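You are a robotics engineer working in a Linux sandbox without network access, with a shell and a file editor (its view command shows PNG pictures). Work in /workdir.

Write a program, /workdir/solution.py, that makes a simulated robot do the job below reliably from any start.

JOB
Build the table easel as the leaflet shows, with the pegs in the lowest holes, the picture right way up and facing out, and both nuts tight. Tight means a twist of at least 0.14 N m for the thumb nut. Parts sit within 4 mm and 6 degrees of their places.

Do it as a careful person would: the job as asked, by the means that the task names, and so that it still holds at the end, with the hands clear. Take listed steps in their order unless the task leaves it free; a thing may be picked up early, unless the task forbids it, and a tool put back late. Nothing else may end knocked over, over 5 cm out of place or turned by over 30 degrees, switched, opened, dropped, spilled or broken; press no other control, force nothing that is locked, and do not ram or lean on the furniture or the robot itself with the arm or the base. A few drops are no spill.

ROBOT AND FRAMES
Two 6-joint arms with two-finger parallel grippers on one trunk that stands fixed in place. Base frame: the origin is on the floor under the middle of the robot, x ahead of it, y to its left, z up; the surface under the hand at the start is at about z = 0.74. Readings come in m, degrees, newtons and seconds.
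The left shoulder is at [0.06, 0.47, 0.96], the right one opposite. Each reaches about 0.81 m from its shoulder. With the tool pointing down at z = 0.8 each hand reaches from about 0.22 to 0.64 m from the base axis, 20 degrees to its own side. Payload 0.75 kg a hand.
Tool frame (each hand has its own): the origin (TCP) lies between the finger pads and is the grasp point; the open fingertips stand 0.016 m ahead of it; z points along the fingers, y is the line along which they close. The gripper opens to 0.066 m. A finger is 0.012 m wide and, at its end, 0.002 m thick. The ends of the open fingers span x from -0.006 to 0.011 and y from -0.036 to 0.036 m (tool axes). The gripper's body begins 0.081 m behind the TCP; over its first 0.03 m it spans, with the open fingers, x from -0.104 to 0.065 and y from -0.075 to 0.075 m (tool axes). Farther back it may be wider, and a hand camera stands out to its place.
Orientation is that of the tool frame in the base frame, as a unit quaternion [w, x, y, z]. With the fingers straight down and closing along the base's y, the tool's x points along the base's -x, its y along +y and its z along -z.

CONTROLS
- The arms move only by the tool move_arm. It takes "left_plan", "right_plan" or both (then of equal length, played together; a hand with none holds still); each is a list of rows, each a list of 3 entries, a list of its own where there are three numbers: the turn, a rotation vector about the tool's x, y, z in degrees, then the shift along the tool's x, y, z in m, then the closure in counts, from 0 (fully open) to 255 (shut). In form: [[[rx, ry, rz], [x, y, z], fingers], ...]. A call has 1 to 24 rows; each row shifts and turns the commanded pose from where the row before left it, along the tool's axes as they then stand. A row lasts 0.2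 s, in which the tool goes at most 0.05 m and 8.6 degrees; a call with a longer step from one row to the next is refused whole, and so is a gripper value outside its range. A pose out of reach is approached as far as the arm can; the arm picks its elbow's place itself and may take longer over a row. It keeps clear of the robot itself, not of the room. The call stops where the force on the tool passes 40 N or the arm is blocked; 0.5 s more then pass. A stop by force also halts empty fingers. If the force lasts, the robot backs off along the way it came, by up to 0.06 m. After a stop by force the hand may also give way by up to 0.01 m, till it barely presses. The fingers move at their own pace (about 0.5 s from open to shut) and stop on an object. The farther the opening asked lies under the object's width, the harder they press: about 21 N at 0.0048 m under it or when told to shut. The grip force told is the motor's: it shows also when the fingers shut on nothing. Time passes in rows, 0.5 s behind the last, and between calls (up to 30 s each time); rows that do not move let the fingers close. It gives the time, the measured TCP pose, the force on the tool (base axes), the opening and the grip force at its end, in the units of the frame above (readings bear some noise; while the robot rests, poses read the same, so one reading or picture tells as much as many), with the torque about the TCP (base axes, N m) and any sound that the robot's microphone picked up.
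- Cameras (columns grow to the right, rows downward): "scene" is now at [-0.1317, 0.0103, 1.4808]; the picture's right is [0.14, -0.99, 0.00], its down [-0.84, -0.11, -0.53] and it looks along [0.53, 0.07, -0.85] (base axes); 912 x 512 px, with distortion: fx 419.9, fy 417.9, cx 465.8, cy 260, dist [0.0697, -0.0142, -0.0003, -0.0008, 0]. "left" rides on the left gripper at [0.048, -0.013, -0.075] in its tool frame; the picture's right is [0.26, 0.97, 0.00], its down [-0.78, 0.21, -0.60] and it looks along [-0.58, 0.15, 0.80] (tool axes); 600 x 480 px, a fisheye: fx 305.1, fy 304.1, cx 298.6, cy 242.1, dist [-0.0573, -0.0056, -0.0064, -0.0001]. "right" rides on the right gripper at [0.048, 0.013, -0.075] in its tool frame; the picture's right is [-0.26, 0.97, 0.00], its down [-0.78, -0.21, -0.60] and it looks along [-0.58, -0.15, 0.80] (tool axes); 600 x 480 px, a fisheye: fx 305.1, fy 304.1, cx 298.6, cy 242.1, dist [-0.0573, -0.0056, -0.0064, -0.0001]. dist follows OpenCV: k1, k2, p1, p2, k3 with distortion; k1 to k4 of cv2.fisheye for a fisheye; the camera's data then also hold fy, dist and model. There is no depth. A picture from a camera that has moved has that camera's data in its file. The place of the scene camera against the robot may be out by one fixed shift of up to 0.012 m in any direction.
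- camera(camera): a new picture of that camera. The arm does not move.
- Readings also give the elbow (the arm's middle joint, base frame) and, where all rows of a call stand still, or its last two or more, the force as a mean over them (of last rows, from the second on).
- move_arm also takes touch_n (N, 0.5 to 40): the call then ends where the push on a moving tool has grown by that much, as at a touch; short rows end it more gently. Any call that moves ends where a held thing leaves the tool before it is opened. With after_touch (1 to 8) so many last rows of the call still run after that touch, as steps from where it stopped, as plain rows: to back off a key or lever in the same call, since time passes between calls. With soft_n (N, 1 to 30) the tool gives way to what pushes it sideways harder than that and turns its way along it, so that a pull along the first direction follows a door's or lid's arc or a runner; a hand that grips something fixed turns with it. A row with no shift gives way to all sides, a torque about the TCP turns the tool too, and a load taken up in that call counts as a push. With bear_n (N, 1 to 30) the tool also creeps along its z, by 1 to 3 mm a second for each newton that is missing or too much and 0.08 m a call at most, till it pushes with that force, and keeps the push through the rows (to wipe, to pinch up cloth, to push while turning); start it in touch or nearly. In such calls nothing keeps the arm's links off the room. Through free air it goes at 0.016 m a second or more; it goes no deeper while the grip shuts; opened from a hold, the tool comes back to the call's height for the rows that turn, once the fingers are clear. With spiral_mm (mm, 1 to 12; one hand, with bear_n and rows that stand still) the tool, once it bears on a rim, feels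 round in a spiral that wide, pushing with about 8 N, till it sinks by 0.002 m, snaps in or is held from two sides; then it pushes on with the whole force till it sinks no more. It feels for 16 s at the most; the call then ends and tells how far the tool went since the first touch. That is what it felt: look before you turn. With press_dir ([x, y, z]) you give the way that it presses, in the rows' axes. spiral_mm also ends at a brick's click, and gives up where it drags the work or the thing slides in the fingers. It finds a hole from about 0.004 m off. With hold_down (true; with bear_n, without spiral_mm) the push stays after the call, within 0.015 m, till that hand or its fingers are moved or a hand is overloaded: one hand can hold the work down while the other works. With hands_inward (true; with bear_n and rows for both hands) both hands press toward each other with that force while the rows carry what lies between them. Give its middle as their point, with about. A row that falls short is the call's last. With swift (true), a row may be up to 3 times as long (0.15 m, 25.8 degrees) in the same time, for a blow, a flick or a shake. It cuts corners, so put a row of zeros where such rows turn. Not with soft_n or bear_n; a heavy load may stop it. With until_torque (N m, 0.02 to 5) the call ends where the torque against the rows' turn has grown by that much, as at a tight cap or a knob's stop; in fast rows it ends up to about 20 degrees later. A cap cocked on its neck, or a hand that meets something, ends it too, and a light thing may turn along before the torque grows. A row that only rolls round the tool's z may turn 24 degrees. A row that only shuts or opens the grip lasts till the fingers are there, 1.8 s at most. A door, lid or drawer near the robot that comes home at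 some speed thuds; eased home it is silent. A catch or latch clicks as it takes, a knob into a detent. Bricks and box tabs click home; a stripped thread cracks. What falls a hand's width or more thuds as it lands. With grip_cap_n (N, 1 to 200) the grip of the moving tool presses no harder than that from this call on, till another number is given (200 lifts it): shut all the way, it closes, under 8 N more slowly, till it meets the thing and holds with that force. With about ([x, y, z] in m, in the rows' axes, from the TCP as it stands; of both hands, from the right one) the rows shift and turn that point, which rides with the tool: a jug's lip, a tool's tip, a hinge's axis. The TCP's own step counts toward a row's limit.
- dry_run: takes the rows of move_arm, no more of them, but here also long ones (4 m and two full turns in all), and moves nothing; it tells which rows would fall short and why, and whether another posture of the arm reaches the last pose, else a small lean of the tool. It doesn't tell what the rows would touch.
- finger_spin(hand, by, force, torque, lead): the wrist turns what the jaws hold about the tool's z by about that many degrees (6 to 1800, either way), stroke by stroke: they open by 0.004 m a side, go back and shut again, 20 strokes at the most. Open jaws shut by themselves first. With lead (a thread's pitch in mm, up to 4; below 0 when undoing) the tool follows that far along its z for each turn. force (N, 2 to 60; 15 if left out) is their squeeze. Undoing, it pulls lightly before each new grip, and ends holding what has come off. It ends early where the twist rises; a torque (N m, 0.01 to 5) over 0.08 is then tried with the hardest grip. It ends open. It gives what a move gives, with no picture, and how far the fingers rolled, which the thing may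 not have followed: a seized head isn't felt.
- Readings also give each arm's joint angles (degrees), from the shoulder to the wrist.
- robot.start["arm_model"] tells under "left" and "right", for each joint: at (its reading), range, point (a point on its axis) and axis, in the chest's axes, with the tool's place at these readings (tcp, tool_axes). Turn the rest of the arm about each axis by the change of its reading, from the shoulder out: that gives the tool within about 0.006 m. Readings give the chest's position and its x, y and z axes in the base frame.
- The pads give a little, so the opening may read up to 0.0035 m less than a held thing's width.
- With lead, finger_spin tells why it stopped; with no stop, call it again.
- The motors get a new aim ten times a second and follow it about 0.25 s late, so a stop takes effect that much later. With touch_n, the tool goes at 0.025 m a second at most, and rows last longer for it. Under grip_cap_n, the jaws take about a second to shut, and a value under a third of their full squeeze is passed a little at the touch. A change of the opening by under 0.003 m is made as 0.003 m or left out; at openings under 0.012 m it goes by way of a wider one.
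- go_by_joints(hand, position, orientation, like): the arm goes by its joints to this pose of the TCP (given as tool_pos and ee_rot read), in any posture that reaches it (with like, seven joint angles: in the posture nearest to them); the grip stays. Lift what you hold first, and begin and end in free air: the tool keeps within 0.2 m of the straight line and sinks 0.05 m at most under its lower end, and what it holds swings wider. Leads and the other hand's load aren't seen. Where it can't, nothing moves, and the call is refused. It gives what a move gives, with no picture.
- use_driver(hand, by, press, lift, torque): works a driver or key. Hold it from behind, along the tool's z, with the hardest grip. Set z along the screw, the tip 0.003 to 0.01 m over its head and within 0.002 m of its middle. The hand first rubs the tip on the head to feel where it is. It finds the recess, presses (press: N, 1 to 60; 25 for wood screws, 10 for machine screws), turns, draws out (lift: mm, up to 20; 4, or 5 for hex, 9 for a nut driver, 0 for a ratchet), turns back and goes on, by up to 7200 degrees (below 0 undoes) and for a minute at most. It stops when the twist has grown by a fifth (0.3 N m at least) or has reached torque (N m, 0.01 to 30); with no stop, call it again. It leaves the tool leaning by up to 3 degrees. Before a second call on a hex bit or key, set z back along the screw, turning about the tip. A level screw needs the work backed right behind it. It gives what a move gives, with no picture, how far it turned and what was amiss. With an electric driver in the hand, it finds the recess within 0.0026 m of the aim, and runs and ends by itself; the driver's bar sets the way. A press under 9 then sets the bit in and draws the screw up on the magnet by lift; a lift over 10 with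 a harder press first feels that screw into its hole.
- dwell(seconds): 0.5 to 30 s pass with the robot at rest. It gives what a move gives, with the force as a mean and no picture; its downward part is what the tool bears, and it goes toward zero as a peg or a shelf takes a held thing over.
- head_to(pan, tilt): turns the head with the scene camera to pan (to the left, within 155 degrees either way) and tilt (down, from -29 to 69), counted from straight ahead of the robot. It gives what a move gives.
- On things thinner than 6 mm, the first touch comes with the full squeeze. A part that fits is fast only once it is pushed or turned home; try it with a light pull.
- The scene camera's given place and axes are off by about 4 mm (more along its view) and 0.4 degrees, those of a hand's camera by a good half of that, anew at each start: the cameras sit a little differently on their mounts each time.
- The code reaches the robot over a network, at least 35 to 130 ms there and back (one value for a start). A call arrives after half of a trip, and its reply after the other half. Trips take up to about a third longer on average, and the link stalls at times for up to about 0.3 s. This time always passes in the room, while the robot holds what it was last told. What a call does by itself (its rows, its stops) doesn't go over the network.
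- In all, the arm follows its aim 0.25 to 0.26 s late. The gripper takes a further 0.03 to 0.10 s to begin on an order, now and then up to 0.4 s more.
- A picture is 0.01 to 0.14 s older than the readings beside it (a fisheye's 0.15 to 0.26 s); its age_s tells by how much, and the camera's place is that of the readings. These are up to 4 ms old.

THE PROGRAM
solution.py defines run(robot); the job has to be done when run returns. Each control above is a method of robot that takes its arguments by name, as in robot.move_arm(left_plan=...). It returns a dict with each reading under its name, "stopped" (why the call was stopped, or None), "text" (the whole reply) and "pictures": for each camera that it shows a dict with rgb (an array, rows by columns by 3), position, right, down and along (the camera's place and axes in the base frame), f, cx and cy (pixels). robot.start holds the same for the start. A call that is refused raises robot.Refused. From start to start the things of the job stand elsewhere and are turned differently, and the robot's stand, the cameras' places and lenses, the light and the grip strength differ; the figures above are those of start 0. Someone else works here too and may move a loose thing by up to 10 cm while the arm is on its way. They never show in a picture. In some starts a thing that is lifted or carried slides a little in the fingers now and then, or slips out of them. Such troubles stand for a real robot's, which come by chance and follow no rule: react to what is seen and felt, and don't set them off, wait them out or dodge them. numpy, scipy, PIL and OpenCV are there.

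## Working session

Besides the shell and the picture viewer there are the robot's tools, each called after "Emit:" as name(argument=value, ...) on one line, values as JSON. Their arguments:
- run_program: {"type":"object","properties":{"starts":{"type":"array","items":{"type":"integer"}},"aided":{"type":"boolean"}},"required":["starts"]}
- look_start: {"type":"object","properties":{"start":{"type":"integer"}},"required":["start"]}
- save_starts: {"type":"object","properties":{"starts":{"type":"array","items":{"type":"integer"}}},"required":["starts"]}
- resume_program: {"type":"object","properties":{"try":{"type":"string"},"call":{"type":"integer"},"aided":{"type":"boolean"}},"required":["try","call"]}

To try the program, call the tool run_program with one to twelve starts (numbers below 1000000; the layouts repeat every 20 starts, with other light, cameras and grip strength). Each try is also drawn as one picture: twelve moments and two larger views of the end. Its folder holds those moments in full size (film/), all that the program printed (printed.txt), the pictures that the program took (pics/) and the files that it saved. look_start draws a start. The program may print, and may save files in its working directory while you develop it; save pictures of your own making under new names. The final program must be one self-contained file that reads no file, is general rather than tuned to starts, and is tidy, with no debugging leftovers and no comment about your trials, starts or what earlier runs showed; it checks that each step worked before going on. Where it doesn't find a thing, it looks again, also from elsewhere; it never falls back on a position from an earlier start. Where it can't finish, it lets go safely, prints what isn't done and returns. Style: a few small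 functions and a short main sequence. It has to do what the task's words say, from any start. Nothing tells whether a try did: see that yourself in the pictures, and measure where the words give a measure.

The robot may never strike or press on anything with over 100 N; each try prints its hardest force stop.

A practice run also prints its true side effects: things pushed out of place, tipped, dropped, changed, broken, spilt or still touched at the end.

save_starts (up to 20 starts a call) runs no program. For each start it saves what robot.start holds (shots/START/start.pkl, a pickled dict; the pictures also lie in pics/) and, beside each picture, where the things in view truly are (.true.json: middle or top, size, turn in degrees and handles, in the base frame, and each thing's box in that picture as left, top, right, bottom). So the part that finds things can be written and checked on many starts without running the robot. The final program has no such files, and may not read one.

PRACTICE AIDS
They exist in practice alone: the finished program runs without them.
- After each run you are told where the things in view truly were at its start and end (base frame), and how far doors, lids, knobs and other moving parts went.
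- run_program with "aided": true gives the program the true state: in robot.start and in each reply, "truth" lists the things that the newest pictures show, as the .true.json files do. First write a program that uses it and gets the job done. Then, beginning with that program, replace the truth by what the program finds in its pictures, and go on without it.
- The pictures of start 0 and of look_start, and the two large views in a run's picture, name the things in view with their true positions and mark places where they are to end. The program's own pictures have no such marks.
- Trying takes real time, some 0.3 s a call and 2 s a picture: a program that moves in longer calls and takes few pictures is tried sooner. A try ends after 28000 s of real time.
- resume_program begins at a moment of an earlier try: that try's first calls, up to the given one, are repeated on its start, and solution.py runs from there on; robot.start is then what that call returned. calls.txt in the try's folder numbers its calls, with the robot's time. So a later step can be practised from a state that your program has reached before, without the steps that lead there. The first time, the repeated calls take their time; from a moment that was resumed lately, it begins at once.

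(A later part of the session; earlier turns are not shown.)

```bash
cd /workdir; grep -v -E "look|  shares|   (seen|fk|at) |swung" runs/039_start43/log.txt | cut -c1-260 | sed -n 1,110p
```

```text
[36 78s] locate pot 0.7 [ -5.97 410.66  -2.68 -18.09   0.14   1.29]
[36 78s] locate nut0 0.81 [-129.97  309.32    0.96   -0.26    0.02    0.26]
[36 78s] locate nut1 0.66 [ 34.45 450.05   1.9   96.51  46.35 -87.7 ]
[46 109s] locate nut1 0.66 [ 14.19 444.93  -6.96 -61.59   7.41 125.2 ]
[51 122s] locate nut1 0.73 [-83.36 406.18  -3.57 -31.69  30.4   48.44]
[82 199s] locate ledge 0.88 [-136.79 -264.73   -0.08    0.21    0.06 -176.56]
[82 199s] locate rail 0.9 [  60.68 -265.5     9.13   -0.31    0.01 -179.94]
[84 220s] meadow [np.float64(1.72), 0.4, np.float64(-1.72), 0.4]
[84 220s] draw 660.1400047119458 7.509508599031658 right [-0.12  0.5  -0.86]
[103 247s] drawn [ 4.98 28.91 -0.01 -0.02  0.16  0.22]
[103 247s] ===== pot Mon Dec 28 21:55:08 2026 cpu 65 rss 351
[103 247s] plan pot 9.1 [('left', array([ 1., -2., 30.]), array([ 0.2, -0.4, -0.9]), 0)]
[155 323s] final 0.1 [ 0.03  0.11 -0.  ] [ 1.08  0.5  -0.12] base [ 5.27 29.03  0.16  0.    0.04  0.13]
[155 323s] ===== up0 Mon Dec 28 21:56:53 2026 cpu 79 rss 351
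[155 323s] plan up0 24.1 [('left', array([-5.,  0., 99.]), array([-1. ,  0. , -0.3]), 0), ('right', array([  5.,   0., 134.]), array([ 1. ,  0. , -0.3]), 0)]
[178 360s] ===== drop up0 [ 81.25   6.64 266.72 -35.52 -86.39   8.92] 11 of 50
[179 361s] !! None ['heard: thud']
[182 364s] truth upright [-103.   65.   31.] 107 | peg [ 40. 339.  28.] 94 | upright [-11. 211.  20.] 90 | peg [ 39. 283.  28.] 94 | ledge [-132. -265.   12.] 0 | canvas [ 120. -270.   63.] 0 | bar [ -17. -268.   13.] 0 | rail [  55. -269.   15.] 0 | pot [-77.
[182 364s] TROUBLE it slipped
[198 392s] locate up0 0.66 [-197.82  -85.5    14.01   -1.71 -126.97 -122.18]
[202 414s] locate up0 0.66 [-150.55 -112.95   -1.78   14.69 -123.57 -117.68]
[208 452s] locate up0 0.66 [-209.65  120.3     0.89   87.5     8.12   -4.93]
[214 490s] locate up0 0.66 [-203.65 -174.21   10.41  -68.24   71.03   70.91]
[220 525s] locate up0 0.66 [-210.99   90.78    0.35   89.74    3.82   -3.72]
[220 525s] TROUBLE it is not to be found
[236 571s] locate up0 0.66 [-207.49 -206.72    4.21    5.43  120.08  131.1 ]
[240 590s] locate up0 0.66 [-208.27 -169.12    2.69  -62.39   79.97   79.86]
[246 627s] locate up0 0.66 [-214.2   101.46   -4.91   93.19    4.95   -4.37]
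[252 668s] locate up0 0.66 [-197.2   253.83    8.54   90.1    -0.31    0.28]
[256 696s] locate up0 0.66 [132.82 128.35  22.66  65.15 -72.8  -63.66]
[256 696s] TROUBLE it is not to be found
[274 751s] locate up0 0.66 [ 65.99 177.03  37.48  67.02 -79.81 -65.04]
[278 772s] locate up0 0.66 [170.28 311.77  25.    92.91  -2.35  -1.47]
[283 803s] locate up0 0.76 [-123.59  215.07   20.56   69.22   69.53   69.14]
[283 803s] plan up0 14.7 [('left', array([ -0.,  -5., 134.]), array([-0. , -1. , -0.3]), 0)]
[421 1012s] in mount: it binds h 18.5
[422 1017s] TROUBLE it binds
[465 1102s] stray up1 [112.1  467.41]
[489 1152s] locate up1 0.66 [ 30.68 406.17  -4.75  67.67  64.51 -72.25]
[493 1174s] locate up1 0.66 [-127.08  361.33   54.93   81.86   69.18  -69.38]
[497 1203s] locate up1 0.66 [ 84.84 415.98   8.83  99.34  44.78 -98.96]
[503 1241s] locate up1 0.66 [-27.43 152.75   8.   -96.18  46.91  96.18]
[509 1279s] locate up1 0.66 [-151.72   44.71   25.75   -1.74 -126.3  -127.13]
[509 1279s] plan up0 11.3 [('left', array([-0., -4., 98.]), array([-0. , -0.9, -0.5]), 0)]
[539 1360s] in mount: it has turned in the fingers h 60.1
[539 1360s] TROUBLE it has turned in the fingers
[556 1402s] plan up0 18.9 [('left', array([  0.,  -5., 100.]), array([-0. , -1. , -0.2]), 0), ('right', array([ -4.,   0., 132.]), array([-0.9,  0. , -0.5]), 0)]
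[610 1490s] in mount: it has turned in the fingers h 43.1
[611 1491s] TROUBLE it has turned in the fingers
[656 1579s] plan up0 30.6 [('right', array([  4.,   0., 104.]), array([0.7, 0. , 0.7]), 0), ('left', array([  0.,   4., 132.]), array([ 0. ,  0.9, -0.5]), 0)]
[729 1700s] in mount: it pushes the easel along h 37.0
[730 1704s] TROUBLE it pushes the easel along
[747 1738s] plan up0 8.5 [('left', array([  0.,  -3., 135.]), array([ 0. , -0.9, -0.5]), 0)]
[828 1821s] in mount: the base is not where it was h 40.3
[829 1826s] TROUBLE the base is not where it was
[872 1914s] plan up0 1005.4 [('left', array([ -0.,  -5., 100.]), array([-0., -1.,  0.]), 0)]
[891 1946s] TROUBLE it has to be laid elsewhere first
[904 1973s] TROUBLE no grasp serves
[938 2044s] plan up0 1005.2 [('left', array([-0., -5., 99.]), array([-0. , -1. , -0.3]), 0)]
[957 2080s] TROUBLE it has to be laid elsewhere first
[970 2107s] TROUBLE no grasp serves
[970 2107s] GAVE UP an upright could not be put in
[986 2133s]   end pot [-0.6  -0.66  0.   -0.27  0.6  -0.13]
[986 2133s]   end up0 [ 35.02 431.37  -1.32  61.3   66.61  75.44]
[986 2133s]   end up1 [ 56.05  88.27  13.67 -31.68 -92.7  -32.38]
[986 2133s]   end peg0 [ -73.38   18.72  101.92  -99.37 -102.88   46.95]
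[986 2133s]   end peg1 [ 22.68 128.18 -20.67  -1.25  85.26  -2.47]
[986 2133s]   end ledge [ 101.48  364.22 -476.17  -62.8   -69.85   45.59]
[986 2133s]   end canvas [  -7.31  139.96 -646.35   82.74  -65.03  -90.62]
[986 2133s]   end clamp [  17.39  253.22 -581.48   84.9   -59.47  -86.49]
[986 2133s]   end rail [  14.62  194.69 -617.62  -54.21  -77.31   51.12]
[986 2133s]   end nut0 [  20.04   -8.57 -370.71  -42.44 -100.61 -100.31]
[986 2133s]   end nut1 [-15.72 191.91 -54.26  16.52 110.28  66.87]
[987 2133s] done Mon Dec 28 22:48:09 2026
```

View /workdir/runs/039_start43/film.png

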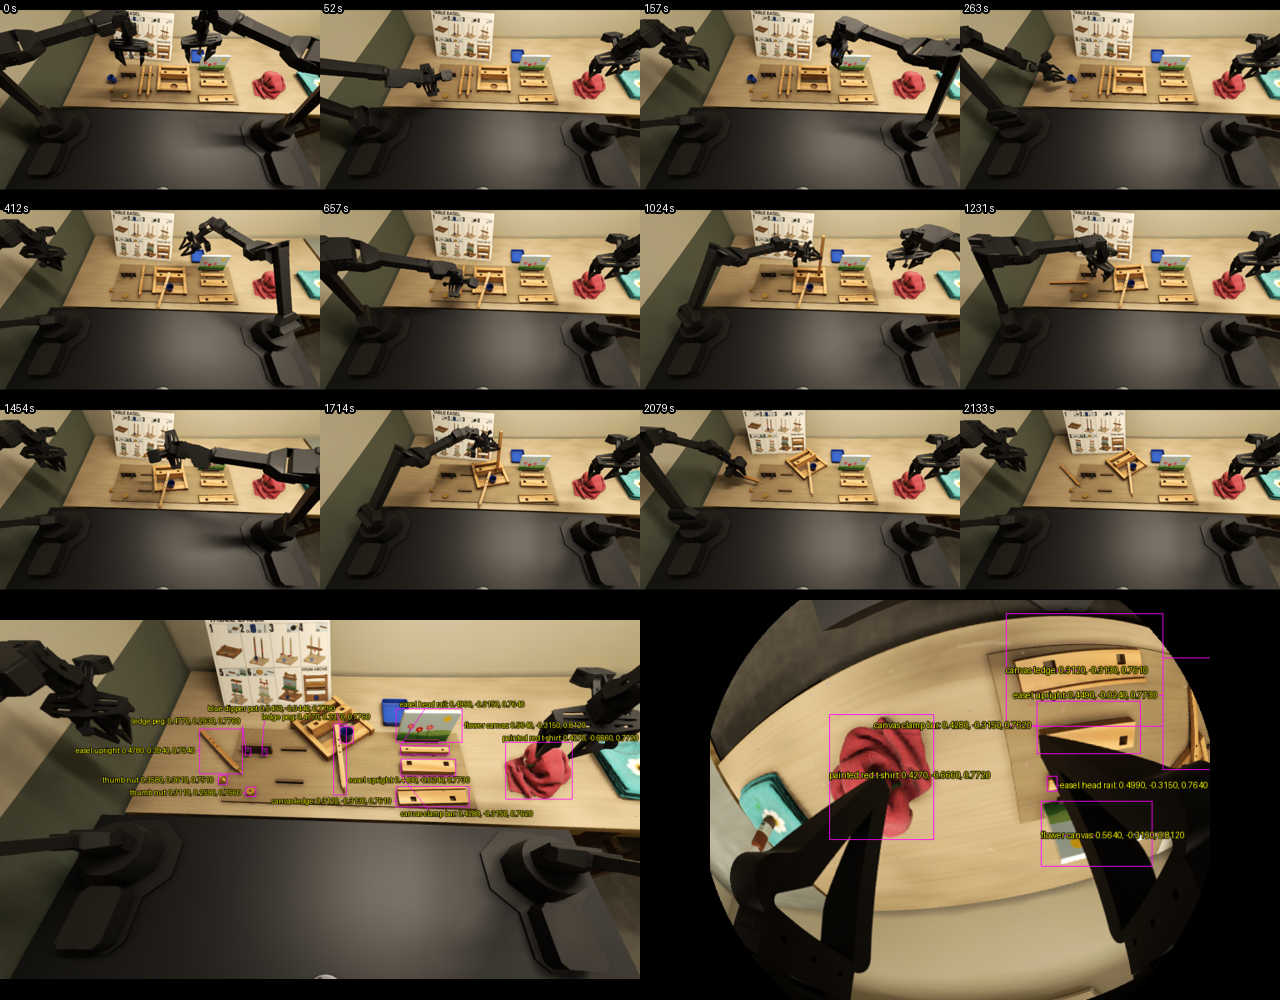

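```bash
cd /workdir; for s in 41 44 50; do echo "######## $s"; grep -E "drop|truth|locate up|locate canvas|plan up|TROUBLE|in mount|stray|final|GAVE" runs/039_start$s/log.txt | cut -c1-190 | sed -e 's/array//g' -e 's/  */ /g' | grep -v "locate.* 0.66 " | head -70; done
```

```text
######## 41
[94 226s] ===== drop pot [ 79.7 325.1 65.53 0.37 13.66 -27.59] 10 of 57
[98 229s] truth upright [ -8. 171. 19.] 90 | peg [ 42. 349. 27.] 94 | upright [ -8. 221. 19.] 90 | peg [ 42. 293. 27.] 94 | ledge [ -93. -259. 11.] 0 | canvas [ 128. -259. 62.] 0 | b
[98 229s] TROUBLE it slipped
[160 323s] final 0.1 [-0.17 -0.13 0. ] [ 1.1 0.39 -0.19] base [29.95 -0.28 0.26 -0.07 0.1 -0.04]
[160 323s] plan up0 22.3 [('left', ([ -5., 0., 134.]), ([-1. , 0. , -0.3]), 0), ('right', ([ 4., 0., 98.]), ([ 0.9, 0. , -0.5]), 0)]
[180 358s] ===== drop up0 [ 75.95 123.48 86.84 -1.96 -64.52 50.12] 10 of 33
[184 361s] truth upright [-27. 100. 37.] 90 | peg [ 42. 349. 27.] 94 | upright [ -8. 221. 19.] 90 | peg [ 42. 293. 27.] 94 | ledge [ -93. -259. 11.] 0 | canvas [ 128. -259. 62.] 0 | 
[184 361s] TROUBLE it slipped
[201 390s] locate up0 0.73 [140.74 215.01 20.65 69.55 -69.26 -69.37]
[201 390s] plan up0 13.4 [('left', ([-0., -4., 98.]), ([-0. , -0.9, -0.5]), 0)]
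[258 478s] final -5.3 [-0.04 -0.06 0. ] [ 0.1 0.47 -0.72] base [29.94 -0.01 0.29 -0.06 0.08 -0.05]
[258 478s] TROUBLE it does not sit right
[278 519s] stray up1 [119.66 412.93]
[321 684s] plan up0 8.2 [('right', ([ 5., 0., 134.]), ([ 1. , 0. , -0.3]), 0)]
[380 788s] final -4.5 [-0.21 0.1 0. ] [0.01 0.72 0.4 ] base [29.91 -0.92 0.28 -0.05 0.09 -0.07]
[380 788s] TROUBLE it does not sit right
[454 1032s] TROUBLE it is not to be found
[507 1237s] TROUBLE it is not to be found
[559 1458s] TROUBLE it is not to be found
[611 1680s] TROUBLE it is not to be found
[659 1887s] TROUBLE it is not to be found
[709 2084s] TROUBLE it is not to be found
[757 2282s] TROUBLE it is not to be found
[804 2470s] TROUBLE it is not to be found
[854 2668s] TROUBLE it is not to be found
[908 2882s] TROUBLE it is not to be found
[959 3083s] TROUBLE it is not to be found
[1009 3285s] TROUBLE it is not to be found
[1009 3285s] GAVE UP an upright could not be put in
######## 44
[118 254s] final 0.6 [ 0.05 -0.53 0. ] [-0.66 1.09 1.34] base [30.53 -0.37 0.15 -0. 0.14 -0.01]
[118 254s] plan up0 16.1 [('left', ([ -5., 0., 134.]), ([-1. , 0. , -0.3]), 0)]
[138 287s] ===== drop up0 [ 32.1 88.94 144.93 100.43 -9.86 -132.44] 10 of 51
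[142 290s] truth upright [-101. 79. 26.] 106 | peg [ 37. 340. 27.] 94 | upright [-14. 212. 19.] 90 | peg [ 37. 284. 27.] 94 | ledge [-101. -267. 11.] 0 | canvas [ 119. -269. 62.] 
[142 290s] TROUBLE it slipped
[161 337s] locate up0 0.8 [-123.1 215.03 20.45 69.31 69.42 69.2 ]
[161 337s] plan up0 14.5 [('left', ([ -0., -5., 134.]), ([-0. , -1. , -0.3]), 0)]
[250 473s] in mount: it binds h 25.5
[251 477s] TROUBLE it binds
[273 525s] TROUBLE it is not where it was
[280 531s] plan up0 8.3 [('left', ([ 0., -4., 108.]), ([ 0. , -0.9, -0.4]), 0)]
[350 642s] in mount: it is not where it was h 58.5
[350 642s] TROUBLE it is not where it was
[387 722s] stray up1 [127.23 605.35]
[430 892s] plan up0 11.8 [('left', ([ -0., -5., 134.]), ([-0. , -1. , -0.3]), 0)]
[511 1005s] in mount: it binds h 25.8
[512 1008s] TROUBLE it binds
[529 1040s] plan up0 10.1 [('left', ([ -0., -6., 131.]), ([ 0. , -1. , -0.2]), 0)]
[579 1094s] in mount: it binds h 27.0
[580 1098s] TROUBLE it binds
[617 1171s] plan up0 11.7 [('left', ([-0., -4., 98.]), ([-0. , -0.9, -0.5]), 0)]
[676 1255s] in mount: it binds h 26.3
[677 1259s] TROUBLE it binds
[694 1292s] plan up0 8.2 [('left', ([ 0., -4., 92.]), ([ 0. , -0.9, -0.5]), 0)]
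[740 1347s] in mount: it binds h 29.4
[741 1352s] TROUBLE it binds
[777 1422s] plan up0 11.7 [('left', ([-0., -4., 98.]), ([-0. , -0.9, -0.5]), 0)]
[855 1535s] in mount: it is not where it was h 36.5
[856 1539s] TROUBLE it is not where it was
[874 1580s] plan up0 6.4 [('left', ([ 0., -4., 93.]), ([ 0. , -0.8, -0.5]), 0)]
[1101 1782s] in mount: it does not go in h 45.2
[1102 1783s] TROUBLE it does not go in
[1140 1859s] plan up0 11.5 [('left', ([-0., -4., 98.]), ([-0. , -0.9, -0.5]), 0)]
[1189 1933s] in mount: it has turned in the fingers h 47.8
[1190 1934s] TROUBLE it has turned in the fingers
[1209 1976s] plan up0 16.7 [('left', ([ 0., -4., 100.]), ([-0. , -1. , -0.2]), 0), ('right', ([ 0., 5., 134.]), ([ 0. , 1. , -0.3]), 0)]
[1296 2080s] in mount: it binds h 13.2
[1297 2084s] TROUBLE it binds
[1297 2084s] GAVE UP an upright could not be put in
######## 50
[117 254s] final 0.3 [ 0.43 -0.3 0. ] [1.25 0.25 0.59] base [29.96 -0.12 0.3 0.05 0.03 0.02]
[117 254s] plan up0 9.5 [('left', ([ -5., 0., 134.]), ([-1. , 0. , -0.3]), 0)]
[136 285s] ===== drop up0 [ 163.93 76.25 125.64 -126.07 14.83 104.09] 5 of 34
[140 290s] truth upright [ 53. 164. 22.] 85 | peg [ 36. 349. 29.] 94 | upright [-13. 220. 21.] 90 | peg [ 37. 293. 29.] 94 | ledge [ -95. -260. 13.] 0 | canvas [ 126. -259. 64.] 0 | 
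[140 290s] TROUBLE it slipped
[154 312s] locate up0 0.76 [-125.89 214.86 21.67 66.98 70.96 66.76]
[154 312s] plan up0 13.8 [('left', ([ -0., -5., 134.]), ([-0. , -1. , -0.3]), 0)]
[269 463s] in mount: it binds h 6.5
[270 468s] TROUBLE it binds
[310 545s] plan up0 9.8 [('left', ([-0., -4., 98.]), ([-0. , -0.9, -0.5]), 0)]
[385 642s] in mount: it binds h 10.5
[386 647s] TROUBLE it binds
[403 678s] plan up0 5.8 [('left', ([-0., -6., 96.]), ([ 0. , -0.9, -0.5]), 0)]
[456 730s] in mount: it binds h 12.2
[457 734s] TROUBLE it binds
[493 813s] plan up0 9.7 [('left', ([ -0., -4., 132.]), ([-0. , -0.9, -0.5]), 0)]
[572 912s] in mount: it binds h 15.7
[573 915s] TROUBLE it binds
[592 963s] plan up0 5.0 [('left', ([ -0., -5., 129.]), ([-0. , -0.9, -0.5]), 0)]
[643 1012s] in mount: it binds h 20.5
[644 1016s] TROUBLE it binds
[682 1094s] stray up1 [100.44 305.81]
[707 1148s] locate up1 0.87 [ 188.83 135.66 20.15 -122.55 10.52 122.38]
[707 1148s] plan up0 10.0 [('left', ([-0., -4., 98.]), ([-0. , -0.9, -0.5]), 0)]
[786 1269s] in mount: it has turned in the fingers h 43.4
[787 1270s] TROUBLE it has turned in the fingers
[804 1305s] plan up0 19.4 [('left', ([-0., -5., 98.]), ([-0. , -1. , -0.3]), 0), ('right', ([ -4., 0., 132.]), ([-0.9, 0. , -0.5]), 0)]
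[816 1333s] TROUBLE it is not where it was
[832 1363s] TROUBLE it is not where it was
[848 1403s] plan up0 19.1 [('left', ([-0., -5., 94.]), ([ 0. , -1. , -0.2]), 0), ('right', ([ -4., 0., 131.]), ([-0.7, 0. , -0.7]), 0)]
[917 1517s] in mount: it is not where it was h 33.2
[918 1521s] TROUBLE it is not where it was
[979 1659s] locate up0 0.85 [ 154.08 -518.08 19.38 32. -109.65 -110.34]
[979 1659s] plan up0 22.3 [('right', ([ -0., -4., 102.]), ([-0. , -0.9, 0.5]), 0), ('left', ([ 4., 0., 132.]), ([ 0.9, 0. , -0.5]), 0)]
[1070 1806s] final 0.3 [-0.22 -0.5 0. ] [ 0.06 0.63 -0.34] base [-66.65 -1.3 0.2 0.02 0.04 -21.93]
[1070 1806s] plan up1 10.5 [('left', ([ 4., 0., 96.]), ([ 0.7, 0. , -0.7]), 0)]
[1133 1903s] final 0.3 [-0.44 -0.08 0. ] [ 0.1 0.65 -0.21] base [-65.88 -2.09 0.19 0.01 0.04 -22.06]
[1207 2002s] in mount: it pushes the easel along h 3.7
[1208 2007s] TROUBLE it pushes the easel along
[1278 2095s] final 1.1 [-0.15 0.02 0. ] [ 0.16 -1.9 -1.15] base [-48.1 -11.05 0.16 0.02 0.05 -17.2 ]
[1299 2136s] ===== drop peg1 [-38.34 295.3 32.12 56.17 -63.13 -61.59] 8 of 43
[1303 2140s] truth upright [ -2. 42. 148.] 9 | peg [-39. 299. 8.] 90 | upright [-36. -72. 148.] 9 | peg [-52. -67. 81.] 84 | ledge [ -95. -260. 12.] 0 | canvas [ 125. -258. 63.] 0 | 
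[1303 2140s] TROUBLE it slipped
[1404 2283s] final 1.0 [-0.28 -1.01 0. ] [ 0.02 -2.15 -0.23] base [-39.69 -13.44 0.17 0.02 0.06 -19.34]
[1425 2336s] ===== drop ledge [ -83.13 -215.87 85.39 1.76 -2.29 15.02] 5 of 13
[1429 2340s] truth upright [ 9. 39. 148.] 9 | peg [-7. 45. 81.] 84 | upright [-30. -74. 148.] 9 | peg [-45. -68. 81.] 84 | ledge [ -96. -211. 12.] 0 | canvas [ 125. -258. 63.] 0 | bar
[1429 2340s] TROUBLE it slipped
[1544 2551s] final 0.2 [ 0.39 -0.3 0. ] [-0.17 -2.65 0.04] base [-39.57 -12.17 0.15 0.02 0.05 -19.35]
[1564 2592s] ===== drop canvas [ 190.55 -166.92 281.21 15.7 -1.59 -17.13] 12 of 50
[1568 2596s] truth upright [ 8. 39. 149.] 8 | peg [-7. 45. 82.] 85 | upright [-30. -74. 149.] 9 | peg [-46. -68. 82.] 84 | ledge [-29. -11. 102.] 5 | canvas [138. -24. 23.] 92 | bar [ -1
[1568 2596s] TROUBLE it slipped
[1603 2737s] TROUBLE it is not to be found
[1639 2895s] TROUBLE it is not to be found
[1672 3037s] TROUBLE it is not to be found
[1708 3190s] TROUBLE it is not to be found
[1743 3351s] TROUBLE it is not to be found
[1776 3501s] TROUBLE it is not to be found
[1809 3649s] TROUBLE it is not to be found
[1844 3816s] TROUBLE it is not to be found
[1876 3967s] TROUBLE it is not to be found
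[1909 4120s] TROUBLE it is not to be found
[1944 4276s] TROUBLE it is not to be found
[1944 4276s] GAVE UP the canvas could not be put in
```

```bash
cd /workdir; for s in 42 45 47 52; do echo "######## $s"; grep -E "drop|truth|locate up|locate canvas|plan up|TROUBLE|in mount|stray|final|GAVE" runs/039_start$s/log.txt | cut -c1-170 | sed -e 's/array//g' -e 's/  */ /g' | grep -v "locate.* 0.66 " | head -40; done
```

```text
######## 42
[125 266s] final 0.7 [-0.61 -0.6 0. ] [-0.63 -0.57 0.08] base [30.36 -1.28 0.21 -0.04 0.04 0.01]
[125 266s] plan up0 21.7 [('left', ([ -5., 0., 100.]), ([-1., 0., 0.]), 0), ('right', ([ 4., 0., 131.]), ([ 0.7, 0. , -0.7]), 0)]
[146 301s] ===== drop up0 [148.54 143.18 126.34 -12.92 -94.6 -9.36] 5 of 34
[150 305s] truth upright [ 21. 175. 20.] 90 | peg [ 36. 344. 28.] 94 | upright [-13. 216. 20.] 90 | peg [ 36. 288. 28.] 94 | ledge [ -98. -264. 12.] 0 | canvas [ 12
[150 305s] TROUBLE it slipped
[166 333s] locate up0 0.86 [ 157.13 153.47 20.27 -122.9 9.03 122.66]
[166 333s] plan up0 23.6 [('left', ([ 5., 0., 135.]), ([1., 0., 0.]), 0), ('right', ([-4., 0., 98.]), ([-0.9, 0. , -0.5]), 0)]
[247 459s] final -0.3 [0.08 0.48 0. ] [0.12 0.63 1.22] base [29.81 -0.86 0.09 -0.1 0.01 -0.04]
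[247 459s] plan up1 9.2 [('left', ([-4., 0., 98.]), ([-0.9, 0. , -0.5]), 0)]
[268 496s] ===== drop up1 [112.16 71.13 94.18 -87.82 19.27 71.89] 11 of 35
[272 500s] truth upright [ 58. -59. 147.] 9 | peg [ 36. 344. 27.] 94 | upright [ 49. 195. 23.] 99 | peg [ 36. 288. 27.] 94 | ledge [ -99. -264. 11.] 0 | canvas [ 122
[272 500s] TROUBLE it slipped
[308 643s] TROUBLE it is not to be found
[342 802s] TROUBLE it is not to be found
[378 972s] TROUBLE it is not to be found
[413 1127s] TROUBLE it is not to be found
[444 1270s] locate up1 0.82 [-168.16 -18.44 -2.86 -11.64 -117.33 -126.5 ]
[444 1270s] TROUBLE no grasp serves
[462 1323s] TROUBLE no grasp serves
[483 1365s] TROUBLE no grasp serves
[504 1410s] TROUBLE no grasp serves
[525 1461s] TROUBLE no grasp serves
[582 1663s] TROUBLE it is not to be found
[617 1833s] TROUBLE it is not to be found
[617 1833s] GAVE UP an upright could not be put in
######## 45
[125 281s] ===== drop pot [ 83.67 328.05 91.75 -29.57 7.63 -3.47] 10 of 65
[129 285s] truth upright [-15. 159. 18.] 90 | peg [ 36. 337. 26.] 94 | upright [-15. 209. 18.] 90 | peg [ 35. 281. 26.] 94 | ledge [-101. -271. 10.] 0 | canvas [ 12
[129 285s] TROUBLE it slipped
[193 385s] final 0.2 [0.06 0.44 0. ] [ 0.92 -0.1 -0.44] base [ 4.55 26.28 -0. 0.04 -0.05 0.1 ]
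[193 385s] plan up0 24.2 [('left', ([-5., 0., 99.]), ([-1. , 0. , -0.3]), 0), ('right', ([ 5., 0., 134.]), ([ 1. , 0. , -0.3]), 0)]
[285 523s] final -0.3 [0.09 0.39 0. ] [0.08 0.67 1.42] base [ 4.37 25.64 -0.01 -0.01 0.01 0.02]
[285 523s] plan up1 10.0 [('left', ([ -5., 0., 134.]), ([-1. , 0. , -0.3]), 0)]
[306 559s] ===== drop up1 [ 171.68 73.93 295.13 -128.15 19.65 59.11] 12 of 30
[310 563s] truth upright [ 31. -40. 146.] 9 | peg [ 35. 337. 26.] 94 | upright [106. 204. 12.] 84 | peg [ 35. 281. 26.] 94 | ledge [-101. -271. 10.] 0 | canvas [ 120
[310 563s] TROUBLE it slipped
[344 699s] TROUBLE it is not to be found
[381 876s] TROUBLE it is not to be found
[403 962s] locate up1 0.67 [117.59 123.46 19.08 62.78 -71.91 -63.37]
[403 962s] plan up1 116.2 [('left', ([ -0., -5., 134.]), ([-0. , -1. , -0.3]), 0)]
[419 1008s] TROUBLE the fingers missed it
[470 1172s] TROUBLE it is not to be found
[507 1358s] TROUBLE it is not to be found
[523 1412s] locate up1 0.67 [-151.69 -59.1 7.2 -0.06 -127.64 -126.86]
[523 1412s] plan up1 30.6 [('right', ([ -0., -5., 100.]), ([-0., -1., 0.]), 0), ('left', ([ 0., 5., 134.]), ([ 0. , 1. , -0.3]), 0)]
[532 1448s] TROUBLE it is not where it was
[570 1554s] locate up1 0.71 [-153.46 28.7 7.69 0.36 -127.13 -127.31]
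[570 1554s] plan up1 14.8 [('left', ([ -0., -5., 134.]), ([-0. , -1. , -0.3]), 0)]
[586 1604s] TROUBLE the fingers do not get at it
[606 1642s] TROUBLE no grasp serves
[627 1688s] TROUBLE no grasp serves
[681 1888s] TROUBLE it is not to be found
[717 2053s] TROUBLE it is not to be found
[717 2053s] GAVE UP an upright could not be put in
######## 47
[146 300s] final 0.2 [1.12 0.13 0. ] [ 1.34 -0.45 0.43] base [ 2.77 27.84 0.05 0.05 -0.01 -0.06]
[146 300s] plan up0 25.7 [('left', ([-5., 0., 99.]), ([-1. , 0. , -0.3]), 0), ('right', ([ 4., 0., 132.]), ([ 0.9, 0. , -0.5]), 0)]
[169 338s] ===== drop up0 [121.43 167.81 71.29 -4.63 -86.5 3.84] 4 of 36
[173 342s] truth upright [-14. 166. 19.] 90 | peg [ 39. 341. 27.] 94 | upright [-11. 213. 19.] 90 | peg [ 39. 285. 27.] 94 | ledge [ -96. -267. 11.] 0 | canvas [ 12
[173 342s] TROUBLE it slipped
[191 374s] plan up0 25.6 [('left', ([ -5., 0., 134.]), ([-1. , 0. , -0.3]), 0), ('right', ([ 4., 0., 98.]), ([ 0.9, 0. , -0.5]), 0)]
[282 509s] final -0.4 [-0.1 0.34 0. ] [0.1 0.82 0.5 ] base [ 2.3 26.99 0.05 0. 0.05 -0.17]
[282 509s] plan up1 10.1 [('left', ([ -5., 0., 134.]), ([-1. , 0. , -0.3]), 0)]
[303 546s] ===== drop up1 [ 81.87 75.98 116.71 -99.27 24.21 80.33] 9 of 31
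[307 549s] truth upright [ 34. -34. 147.] 9 | peg [ 39. 341. 27.] 94 | upright [ 2. 185. 26.] 100 | peg [ 39. 285. 27.] 94 | ledge [ -97. -267. 11.] 0 | canvas [ 12
[307 549s] TROUBLE it slipped
[341 682s] TROUBLE it is not to be found
[375 845s] TROUBLE it is not to be found
[412 1024s] TROUBLE it is not to be found
[449 1184s] TROUBLE it is not to be found
[484 1353s] TROUBLE it is not to be found
[520 1525s] TROUBLE it is not to be found
[536 1577s] plan up1 10.1 [('left', ([ -0., -5., 134.]), ([-0. , -1. , -0.3]), 0)]
[551 1620s] TROUBLE the fingers missed it
[599 1795s] TROUBLE it is not to be found
[634 1950s] TROUBLE it is not to be found
[670 2117s] TROUBLE it is not to be found
[703 2262s] TROUBLE it is not to be found
[703 2262s] GAVE UP an upright could not be put in
######## 52
[102 242s] ===== drop pot [119.67 255.42 110.09 -5.87 -7.36 45.83] 7 of 39
[106 246s] truth upright [-11. 169. 19.] 90 | peg [ 40. 347. 27.] 94 | upright [-10. 219. 19.] 90 | peg [ 40. 291. 27.] 94 | ledge [-130. -212. 11.] 0 | canvas [ 12
[106 246s] TROUBLE it slipped
[173 357s] final 0.7 [-0.5 -0.64 0. ] [-0.75 -0.83 -0.55] base [30.15 -0.27 -0.01 0.04 0.07 0.02]
[173 357s] plan up0 24.6 [('left', ([-4., 0., 98.]), ([-0.9, 0. , -0.5]), 0), ('right', ([ 4., 0., 132.]), ([ 0.9, 0. , -0.5]), 0)]
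[197 400s] ===== drop up0 [113.63 175.18 95.31 0.31 -88.14 8.79] 4 of 43
[201 403s] truth upright [-21. 168. 19.] 90 | peg [ 40. 347. 27.] 94 | upright [-10. 219. 19.] 90 | peg [ 40. 291. 27.] 94 | ledge [-130. -212. 11.] 0 | canvas [ 12
[201 403s] TROUBLE it slipped
[219 438s] locate up0 0.93 [ 114.61 164.24 19.82 126.96 0.14 -126.99]
[219 438s] plan up0 23.8 [('left', ([ 5., 0., 99.]), ([ 1. , 0. , -0.3]), 0), ('right', ([ -5., 0., 134.]), ([-1. , 0. , -0.3]), 0)]
[302 576s] final 0.1 [-0.47 0.21 -0. ] [0.09 0.8 0.99] base [30.13 -0.75 0.01 -0.05 -0.02 -0.01]
[302 576s] plan up1 9.7 [('left', ([ -5., 0., 134.]), ([-1. , 0. , -0.3]), 0)]
[320 612s] ===== drop up1 [ 123.55 154.04 69.69 -100.55 11.95 91.97] 12 of 35
[324 616s] truth upright [ 61. -56. 147.] 9 | peg [ 41. 347. 27.] 94 | upright [ 20. 242. 21.] 88 | peg [ 40. 291. 27.] 94 | ledge [-130. -212. 11.] 0 | canvas [ 122
[324 616s] TROUBLE it slipped
[340 641s] locate up1 0.84 [ 122.77 150.9 18.68 -102.47 33.8 102.92]
[340 641s] plan up1 13.2 [('left', ([ 5., 0., 99.]), ([ 1. , 0. , -0.3]), 0)]
[401 737s] final -0.3 [-0.14 0.26 0. ] [0.14 0.7 0.22] base [29.95 -0.39 0.01 -0.04 -0.02 -0.05]
[423 781s] ===== drop peg0 [-12.35 282.82 45.44 21.51 -94.94 -44.13] 5 of 66
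[427 785s] truth upright [ 61. -56. 147.] 9 | peg [ 41. 347. 27.] 94 | upright [ 62. 64. 147.] 9 | peg [ 5. 285. 7.] 90 | ledge [-130. -212. 11.] 0 | canvas [ 122.
[427 785s] TROUBLE it slipped
[518 943s] in mount: it has turned in the fingers h 26.2
[519 944s] TROUBLE it has turned in the fingers
[632 1113s] final 1.0 [-0.14 -1.08 0. ] [-2.39 -1.68 7.87] base [33.26 -1.1 0.05 0.02 0.01 0.78]
[646 1140s] TROUBLE a thing beside it has been moved
[665 1176s] stray nut0 [ 80.17 304.35]
[739 1283s] final 0.8 [0.87 1.13 0. ] [ 2.22 -2.77 0.15] base [34.02 -1.84 0.04 0.02 0.01 0.77]
[759 1335s] ===== drop ledge [-112.52 -214.92 46.61 -4.49 -2.88 23.68] 7 of 74
[763 1339s] truth upright [ 65. -56. 147.] 9 | peg [49. 63. 80.] 84 | upright [ 65. 63. 147.] 9 | peg [ 49. -57. 80.] 84 | ledge [-121. -212. 11.] 0 | canvas [ 122. -
[763 1339s] TROUBLE it slipped
[889 1578s] final -0.1 [-0.01 0.39 -0. ] [ 0.07 -2.28 0.02] base [34.04 -1.43 0.04 0.02 0.02 0.71]
[914 1630s] ===== drop canvas [ 143.76 -307.26 151.56 0.47 4.71 -12.33] 7 of 36
[918 1633s] truth upright [ 64. -57. 148.] 8 | peg [48. 63. 80.] 85 | upright [ 64. 63. 148.] 8 | ledge [ 46. 3. 100.] 5 | canvas [ 235. -296. 12.] 89 | bar [ -14. -
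[918 1633s] TROUBLE it slipped
[934 1664s] locate canvas 0.75 [ 176.16 -305.05 10.41 2.64 88.29 12.2 ]
[948 1698s] TROUBLE the right arm fell short: stopped in row 1 (right hand): the held thing left the tool; the commanded pose is now the measured one
[986 1751s] TROUBLE the right arm fell short: stopped in row 3 (right hand): the held thing left the tool; the commanded pose is now the measured one
[1004 1780s] locate canvas 0.79 [ 206.8 -297.6 15.69 17.24 90.97 -4.78]
[1023 1822s] TROUBLE the right arm fell short: stopped in row 3 (right hand): the held thing left the tool; the commanded pose is now the measured one
[1040 1857s] locate canvas 0.83 [ 229.31 -299.39 14.71 16.92 91. -5.06]
```

```bash
cd /workdir; cat dev/dbg.py dev/hooks.py dev/build.py dev/tools.py dev/ed.py dev/mk.sh; ls runs/039_start42 | grep -v look; ls runs/039_start42/pics | sed -n 100,112p; cat runs/039_start42/pics/$(ls runs/039_start42/pics | grep json | sed -n 60p) | head -c 900
```

```text
import pickle, time, base64, zlib
np.set_printoptions(precision=2,suppress=True,linewidth=220)
def reset(): Frame.every,Frame.error,Frame.cov=[],np.zeros(0),np.zeros((0,0))
def overlay(view,bodies,scene,s=2,crop=None):
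    im=cv2.resize(np.ascontiguousarray(view.picture['rgb'][:,:,::-1]),None,fx=s,fy=s,interpolation=cv2.INTER_CUBIC)
    for b,k in view.edges(bodies,scene).items():
        px,n,_,_=view.predict(b,k); m,c=view.nearest_edges(px,n,2); lit=m*0+1
        for u,ok,l in zip(px,(abs(m)<1)&(c>0),lit): cv2.circle(im,tuple(int(x) for x in np.round(((u+.5)*s-.5)*4)),3,(255,60,0) if ok else (0,0,255) if l else (0,200,0),-1,cv2.LINE_AA,2)
    return im[::-1,::-1] if view.picture.get('model')=='fisheye' else im
def names(c):
    d={c.board:'board',c.base:'base',c.clamp:'clamp',c.canvas:'canvas',c.ledge:'ledge',c.rail:'rail',c.pot:'pot'}
    for k in (0,1):
        d.update({c.uprights[k]:'up%d'%k,c.pegs[k]:'peg%d'%k,c.nuts[k]:'nut%d'%k})
        for a in c.arms: d[a.jaws[k]]=a.name[0]+'f%d'%k
    return d
def tell(c,r): n=names(c); return ' '.join('%s %.2f/%d'%(n[b],*v) for b,v in r.items() if v[1])
def six(T): return np.r_[T[:3,3],spin_of(T)]
def sigma(f): return np.sqrt(np.diag(Frame.cov)[f.slot])
import io
TRUTH=[]; CALLS=[0]; MOVES=[]; NOW=[0]; CELL=[None]; SHOTS=[0]; QUIET=[False]
class Spy:
    def __init__(s,robot): s.robot=robot; s.start=robot.start; s.Refused=robot.Refused; s.last=robot.start
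    def __getattr__(s,name):
        def call(**kw):
            r=getattr(s.robot,name)(**kw); CALLS[0]+=1; NOW[0]=r.get('t',NOW[0])
            if 'truth' in r and name=='camera': TRUTH.append((CALLS[0],NOW[0],kw['camera'],r['truth']))
            if name!='camera':
                s.last=r
                ex=[x for x in r['text'].split('\n') if not x.startswith(('hardest press','stops so far','left_','right_','chest','head','t:','left joints','right joints'))]
                if ex or r['stopped']: log('!!',r['stopped'],ex)
            return r
        return call
LOGF=[]
def log(*a):
    if not LOGF: LOGF.append(open('log.txt','a') if RUN[0] else None)
    print('[%d %.0fs]'%(CALLS[0],NOW[0]),*a,flush=True,file=LOGF[0])
    if RUN[0] and a and str(a[0]).startswith(('=====','!!','done','pegs')): print('[%d %.0fs]'%(CALLS[0],NOW[0]),*a[:2],flush=True)
RUN=[False]
class P(pickle.Pickler):
    def persistent_id(s,o):
        if isinstance(o,Spy): return 'ROBOT'
        if isinstance(o,Shape) or (isinstance(o,type) and o.__module__==Frame.__module__):
            for k,v in globals().items():
                if v is o: return k
                if k in('FINGERS','KNUCKLES') and o in v: return '%s[%d]'%(k,v.index(o))
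def dumps(x): f=io.BytesIO(); P(f).dump(x); return f.getvalue()
def loads(b,robot=None):
    class U(pickle.Unpickler):
        def persistent_load(s,k): return robot if k=='ROBOT' else eval(k,globals())
    return U(io.BytesIO(b)).load()
def snap(c,tag='',extra=None):
    keep=c.lenses,getattr(c,'views',None); c.views=[]
    c.lenses={k:{**p,'rgb':np.zeros(p['rgb'].shape,np.uint8)} for k,p in c.lenses.items()}
    open(('pre_%04d.pkl'%CALLS[0]) if tag=='pre' else 'snap_%d%s.pkl'%(CALLS[0],tag and '_'+tag),'wb').write(zlib.compress(dumps((c,Frame.every,Frame.error,Frame.cov.astype(np.float32) if tag=='pre' else Frame.cov,CALLS[0],extra)),1)); c.lenses,c.views=keep
def restore(b,robot=None):
    c,Frame.every,Frame.error,Frame.cov,CALLS[0],extra=loads(zlib.decompress(b),robot); CELL[0]=c; c.extra=extra; Frame.cov=Frame.cov.astype(float)
    c.__dict__.setdefault('matches',{})
    return c
def bare(v):
    w=View(v.picture,v.eye,v.blockers); w.fixed=v.fixed; return w
def hook():
    global fit
    look0,fit0,drive0=Cell.look,fit,Arm.drive
    def look(c,arms,*first):
        for a in arms: a.rest()
        if SAVE: snap(c,'pre',(arms,first))
        r=look0(c,arms,*first); n=names(c)
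        log('look',[a.name[0] for a in arms],' '.join('%s %.2f'%('+'.join(n[b] for b in g[0]) if len(g[0])<3 else 'easel',v) for g,v in zip(first,r)))
        cv2.imwrite('look_%04d.jpg'%CALLS[0],np.hstack([overlay(v,c.scene,c.scene,1.5) for v in c.views]),[cv2.IMWRITE_JPEG_QUALITY,85])
        return r
    def drive(a,path,learn=False,**kw):
        q0=a.q; drive0(a,path,learn,**kw); MOVES.append((a.name,q0,np.array(path[-3:]),inverse(inv(a.mount)@a.aim),a.q,learn,bool(a.held)))
    Cell.look,Arm.drive=look,drive
SAVE=True
def state(a,T=None,tag=''):
    r=a.cell.robot.last; e='' if T is None else six(inv(T)@a.hand.T)
    log(tag,a.name[0],'err',e,'q',a.q.round(),'F',r[a.name+'_contact_force'],'w %.1f'%a.width)
def run(robot):
    import traceback
    RUN[0]=True; hook(); robot=Spy(robot)
    if STATE: c=restore(base64.b64decode(STATE),robot); c.note(robot.start) if 'left_tool_pos' in robot.start else 0
    else: c=CELL[0]=Cell(robot)
    try: steps(c)
    except Exception: print(traceback.format_exc()[-900:])
    snap(c,'end'); pickle.dump(MOVES,open('moves.pkl','wb')); pickle.dump(TRUTH,open('truth.pkl','wb'))
"usage: build.py steps.py [snapshot]"
import sys,glob,base64
src=''.join(open(f).read() for f in sorted(glob.glob('/workdir/src/[a-y]_*.py')))
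st=base64.b64encode(open(glob.glob(sys.argv[2])[0],'rb').read()).decode() if len(sys.argv)>2 else ''
open('/workdir/solution.py','w').write(src+open('/workdir/dev/dbg.py').read()+open('/workdir/dev/hooks.py').read()+open(sys.argv[1]).read()+'\nSTATE=%r\n'%st)
print(len(st),glob.glob(sys.argv[2]) if st else '')
import numpy as np, cv2, json, glob, pickle, sys
sys.path.insert(0,'/workdir/dev')
def loadpic(f):
    d=json.load(open(f.replace('.png','.json'))); d['rgb']=cv2.imread(f)[:,:,::-1].copy(); return d
def proj(p,X):
    X=np.asarray(X,float); d=np.array(p['dist'])
    if p['model']=='fisheye':
        r=np.hypot(X[...,0],X[...,1])+1e-12; t=np.arctan2(r,X[...,2])
        s=t*(1+d[0]*t**2+d[1]*t**4+d[2]*t**6+d[3]*t**8)/r
        u,v=X[...,0]*s,X[...,1]*s
    else:
        x,y=X[...,0]/X[...,2],X[...,1]/X[...,2]; r2=x*x+y*y; k=1+d[0]*r2+d[1]*r2**2+d[4]*r2**3
        u=x*k+2*d[2]*x*y+d[3]*(r2+2*x*x); v=y*k+d[2]*(r2+2*y*y)+2*d[3]*x*y
    return np.stack([p['f']*u+p['cx'],p['fy']*v+p['cy']],-1)
def view(p,target,half,size=700,up=(0,0,1)):
    "pinhole view toward a world point"
    C=np.array([p['right'],p['down'],p['along']]).T
    z=np.array(target)-p['position']; D=np.linalg.norm(z); z/=D
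    x=np.cross(z,up); x/=np.linalg.norm(x); y=np.cross(z,x)
    a=np.linspace(-half/D,half/D,size); U,V=np.meshgrid(a,a)
    W=U[...,None]*x+V[...,None]*y+z
    m=proj(p,W@C).astype(np.float32)
    return cv2.remap(p['rgb'][:,:,::-1],m[...,0],m[...,1],cv2.INTER_CUBIC)
def grid(ims,n):
    h=max(i.shape[0] for i in ims); w=max(i.shape[1] for i in ims)
    ims=[cv2.copyMakeBorder(i,0,h-i.shape[0],0,w-i.shape[1],cv2.BORDER_CONSTANT) for i in ims]
    while len(ims)%n: ims.append(np.zeros_like(ims[0]))
    return np.vstack([np.hstack(ims[i:i+n]) for i in range(0,len(ims),n)])
def ortho(p,z,x0,x1,y0,y1,s=3,C=None,org=(0,0)):
    "top view, x up, y left; mm"
    if C is None:
        C=np.eye(4); C[:3,:3]=np.array([p['right'],p['down'],p['along']]).T; C[:3,3]=np.array(p['position'])*1000
    xs=np.arange(x1,x0,-1/s); ys=np.arange(y1,y0,-1/s); Yy,Xx=np.meshgrid(ys,xs)
    W=np.stack([Xx+org[0],Yy+org[1],np.full_like(Xx,z)],-1)
    m=proj(p,(W-C[:3,3])@C[:3,:3]).astype(np.float32)
    im=cv2.remap(np.ascontiguousarray(p['rgb'][:,:,::-1]),m[...,0],m[...,1],cv2.INTER_CUBIC)
    for x in range(int(np.ceil(x0/20))*20,x1,20):
        v=int((x1-x)*s); cv2.line(im,(0,v),(8,v),(255,0,0),1); cv2.putText(im,str(x),(10,v+4),0,0.4,(255,0,0),1)
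        for y in range(int(np.ceil(y0/20))*20,y1,20): cv2.circle(im,(int((y1-y)*s),v),1,(255,0,0),-1)
    for y in range(int(np.ceil(y0/20))*20,y1,20):
        u=int((y1-y)*s); cv2.line(im,(u,0),(u,8),(255,0,0),1); cv2.putText(im,str(y),(u-12,20),0,0.35,(255,0,0),1)
    return im
def scat(x,y,t,w=300,h=220):
    im=np.full((h,w,3),255,np.uint8); x=np.array(x,float); y=np.array(y,float)
    u=(x-x.min())/(np.ptp(x)+1e-9)*(w-50)+40; v=h-20-(y-y.min())/(np.ptp(y)+1e-9)*(h-45)
    for a,b in zip(u,v): cv2.circle(im,(int(a),int(b)),2,(200,0,0),-1)
    P=lambda s,p: cv2.putText(im,s,p,0,0.38,(0,0,0),1)
    P(t,(60,12)); P('%.1f'%y.max(),(0,28)); P('%.1f'%y.min(),(0,h-20)); P('%.1f'%x.min(),(35,h-4)); P('%.1f'%x.max(),(w-40,h-4))
    cv2.rectangle(im,(0,0),(w-1,h-1),(180,180,180)); return im
def sub(f,a,b,n=1):
    f='/workdir/src/'+[x for x in __import__('os').listdir('/workdir/src') if x.startswith(f+'_')][0]
    s=open(f).read(); assert s.count(a)>=1,(f,a); open(f,'w').write(s.replace(a,b) if n==0 else s.replace(a,b,n))
def redo(f,start,end,new):
    f='/workdir/src/'+[x for x in __import__('os').listdir('/workdir/src') if x.startswith(f+'_')][0]
    s=open(f).read(); i=s.index(start); j=s.index(end,i+1) if end else len(s); open(f,'w').write(s[:i]+new+s[j:])
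#!/bin/bash
# mk.sh SNAPSHOT LAST DROPS
cd /workdir/dev; (cat s20.py; echo "LAST=$2"; echo "DROPS=$3"; echo "$4") > s21.py
if [ -z "$1" ]; then python build.py s21.py; else python build.py s21.py "../runs/$1"; fi
calls.txt
film
film.png
log.txt
moves.pkl
pics
pre_0012.pkl
pre_0017.pkl
pre_0022.pkl
pre_0027.pkl
pre_0032.pkl
pre_0037.pkl
pre_0045.pkl
pre_0051.pkl
pre_0057.pkl
pre_0061.pkl
pre_0066.pkl
pre_0071.pkl
pre_0078.pkl
pre_0083.pkl
pre_0091.pkl
pre_0102.pkl
pre_0108.pkl
pre_0114.pkl
pre_0118.pkl
pre_0123.pkl
pre_0133.pkl
pre_0137.pkl
pre_0144.pkl
pre_0161.pkl
pre_0165.pkl
pre_0170.pkl
pre_0173.pkl
pre_0181.pkl
pre_0190.pkl
pre_0195.pkl
pre_0204.pkl
pre_0218.pkl
pre_0223.pkl
pre_0228.pkl
pre_0232.pkl
pre_0236.pkl
pre_0240.pkl
pre_0245.pkl
pre_0255.pkl
pre_0258.pkl
pre_0266.pkl
pre_0283.pkl
pre_0287.pkl
pre_0292.pkl
pre_0297.pkl
pre_0301.pkl
pre_0307.pkl
pre_0319.pkl
pre_0323.pkl
pre_0329.pkl
pre_0333.pkl
pre_0337.pkl
pre_0341.pkl
pre_0352.pkl
pre_0358.pkl
pre_0362.pkl
pre_0367.pkl
pre_0372.pkl
pre_0377.pkl
pre_0389.pkl
pre_0393.pkl
pre_0398.pkl
pre_0403.pkl
pre_0407.pkl
pre_0412.pkl
pre_0423.pkl
pre_0429.pkl
pre_0434.pkl
pre_0439.pkl
pre_0443.pkl
pre_0460.pkl
pre_0481.pkl
pre_0502.pkl
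pre_0523.pkl
pre_0544.pkl
pre_0554.pkl
pre_0559.pkl
pre_0565.pkl
pre_0571.pkl
pre_0576.pkl
pre_0581.pkl
pre_0592.pkl
pre_0597.pkl
pre_0602.pkl
pre_0607.pkl
pre_0612.pkl
pre_0616.pkl
printed.txt
snap_120_in.pkl
snap_125_pot.pkl
snap_150_trouble.pkl
snap_209_held.pkl
snap_242_in.pkl
snap_247_up0.pkl
snap_267_held.pkl
snap_272_trouble.pkl
snap_308_trouble.pkl
snap_342_trouble.pkl
snap_378_trouble.pkl
snap_413_trouble.pkl
snap_444_trouble.pkl
snap_462_trouble.pkl
snap_483_trouble.pkl
snap_504_trouble.pkl
snap_525_trouble.pkl
snap_582_trouble.pkl
snap_617_trouble.pkl
snap_623_end.pkl
snap_74_survey.pkl
snap_92_held.pkl
solution.py
truth.pkl
261_left.png
262_right.json
262_right.png
265_left.json
265_left.png
266_right.json
266_right.png
269_left.json
269_left.png
270_right.json
270_right.png
273_left.json
273_left.png
{"position": [0.2518, 0.1438, 0.8629], "right": [-0.0847, 0.9909, -0.1049], "down": [0.3462, 0.128, 0.9294], "along": [0.9344, 0.0423, -0.3538], "f": 305.1, "cx": 298.6, "cy": 242.1, "fy": 304.1, "dist": [-0.0573, -0.0056, -0.0064, -0.0001], "model": "fisheye", "age_s": 0.179}
```

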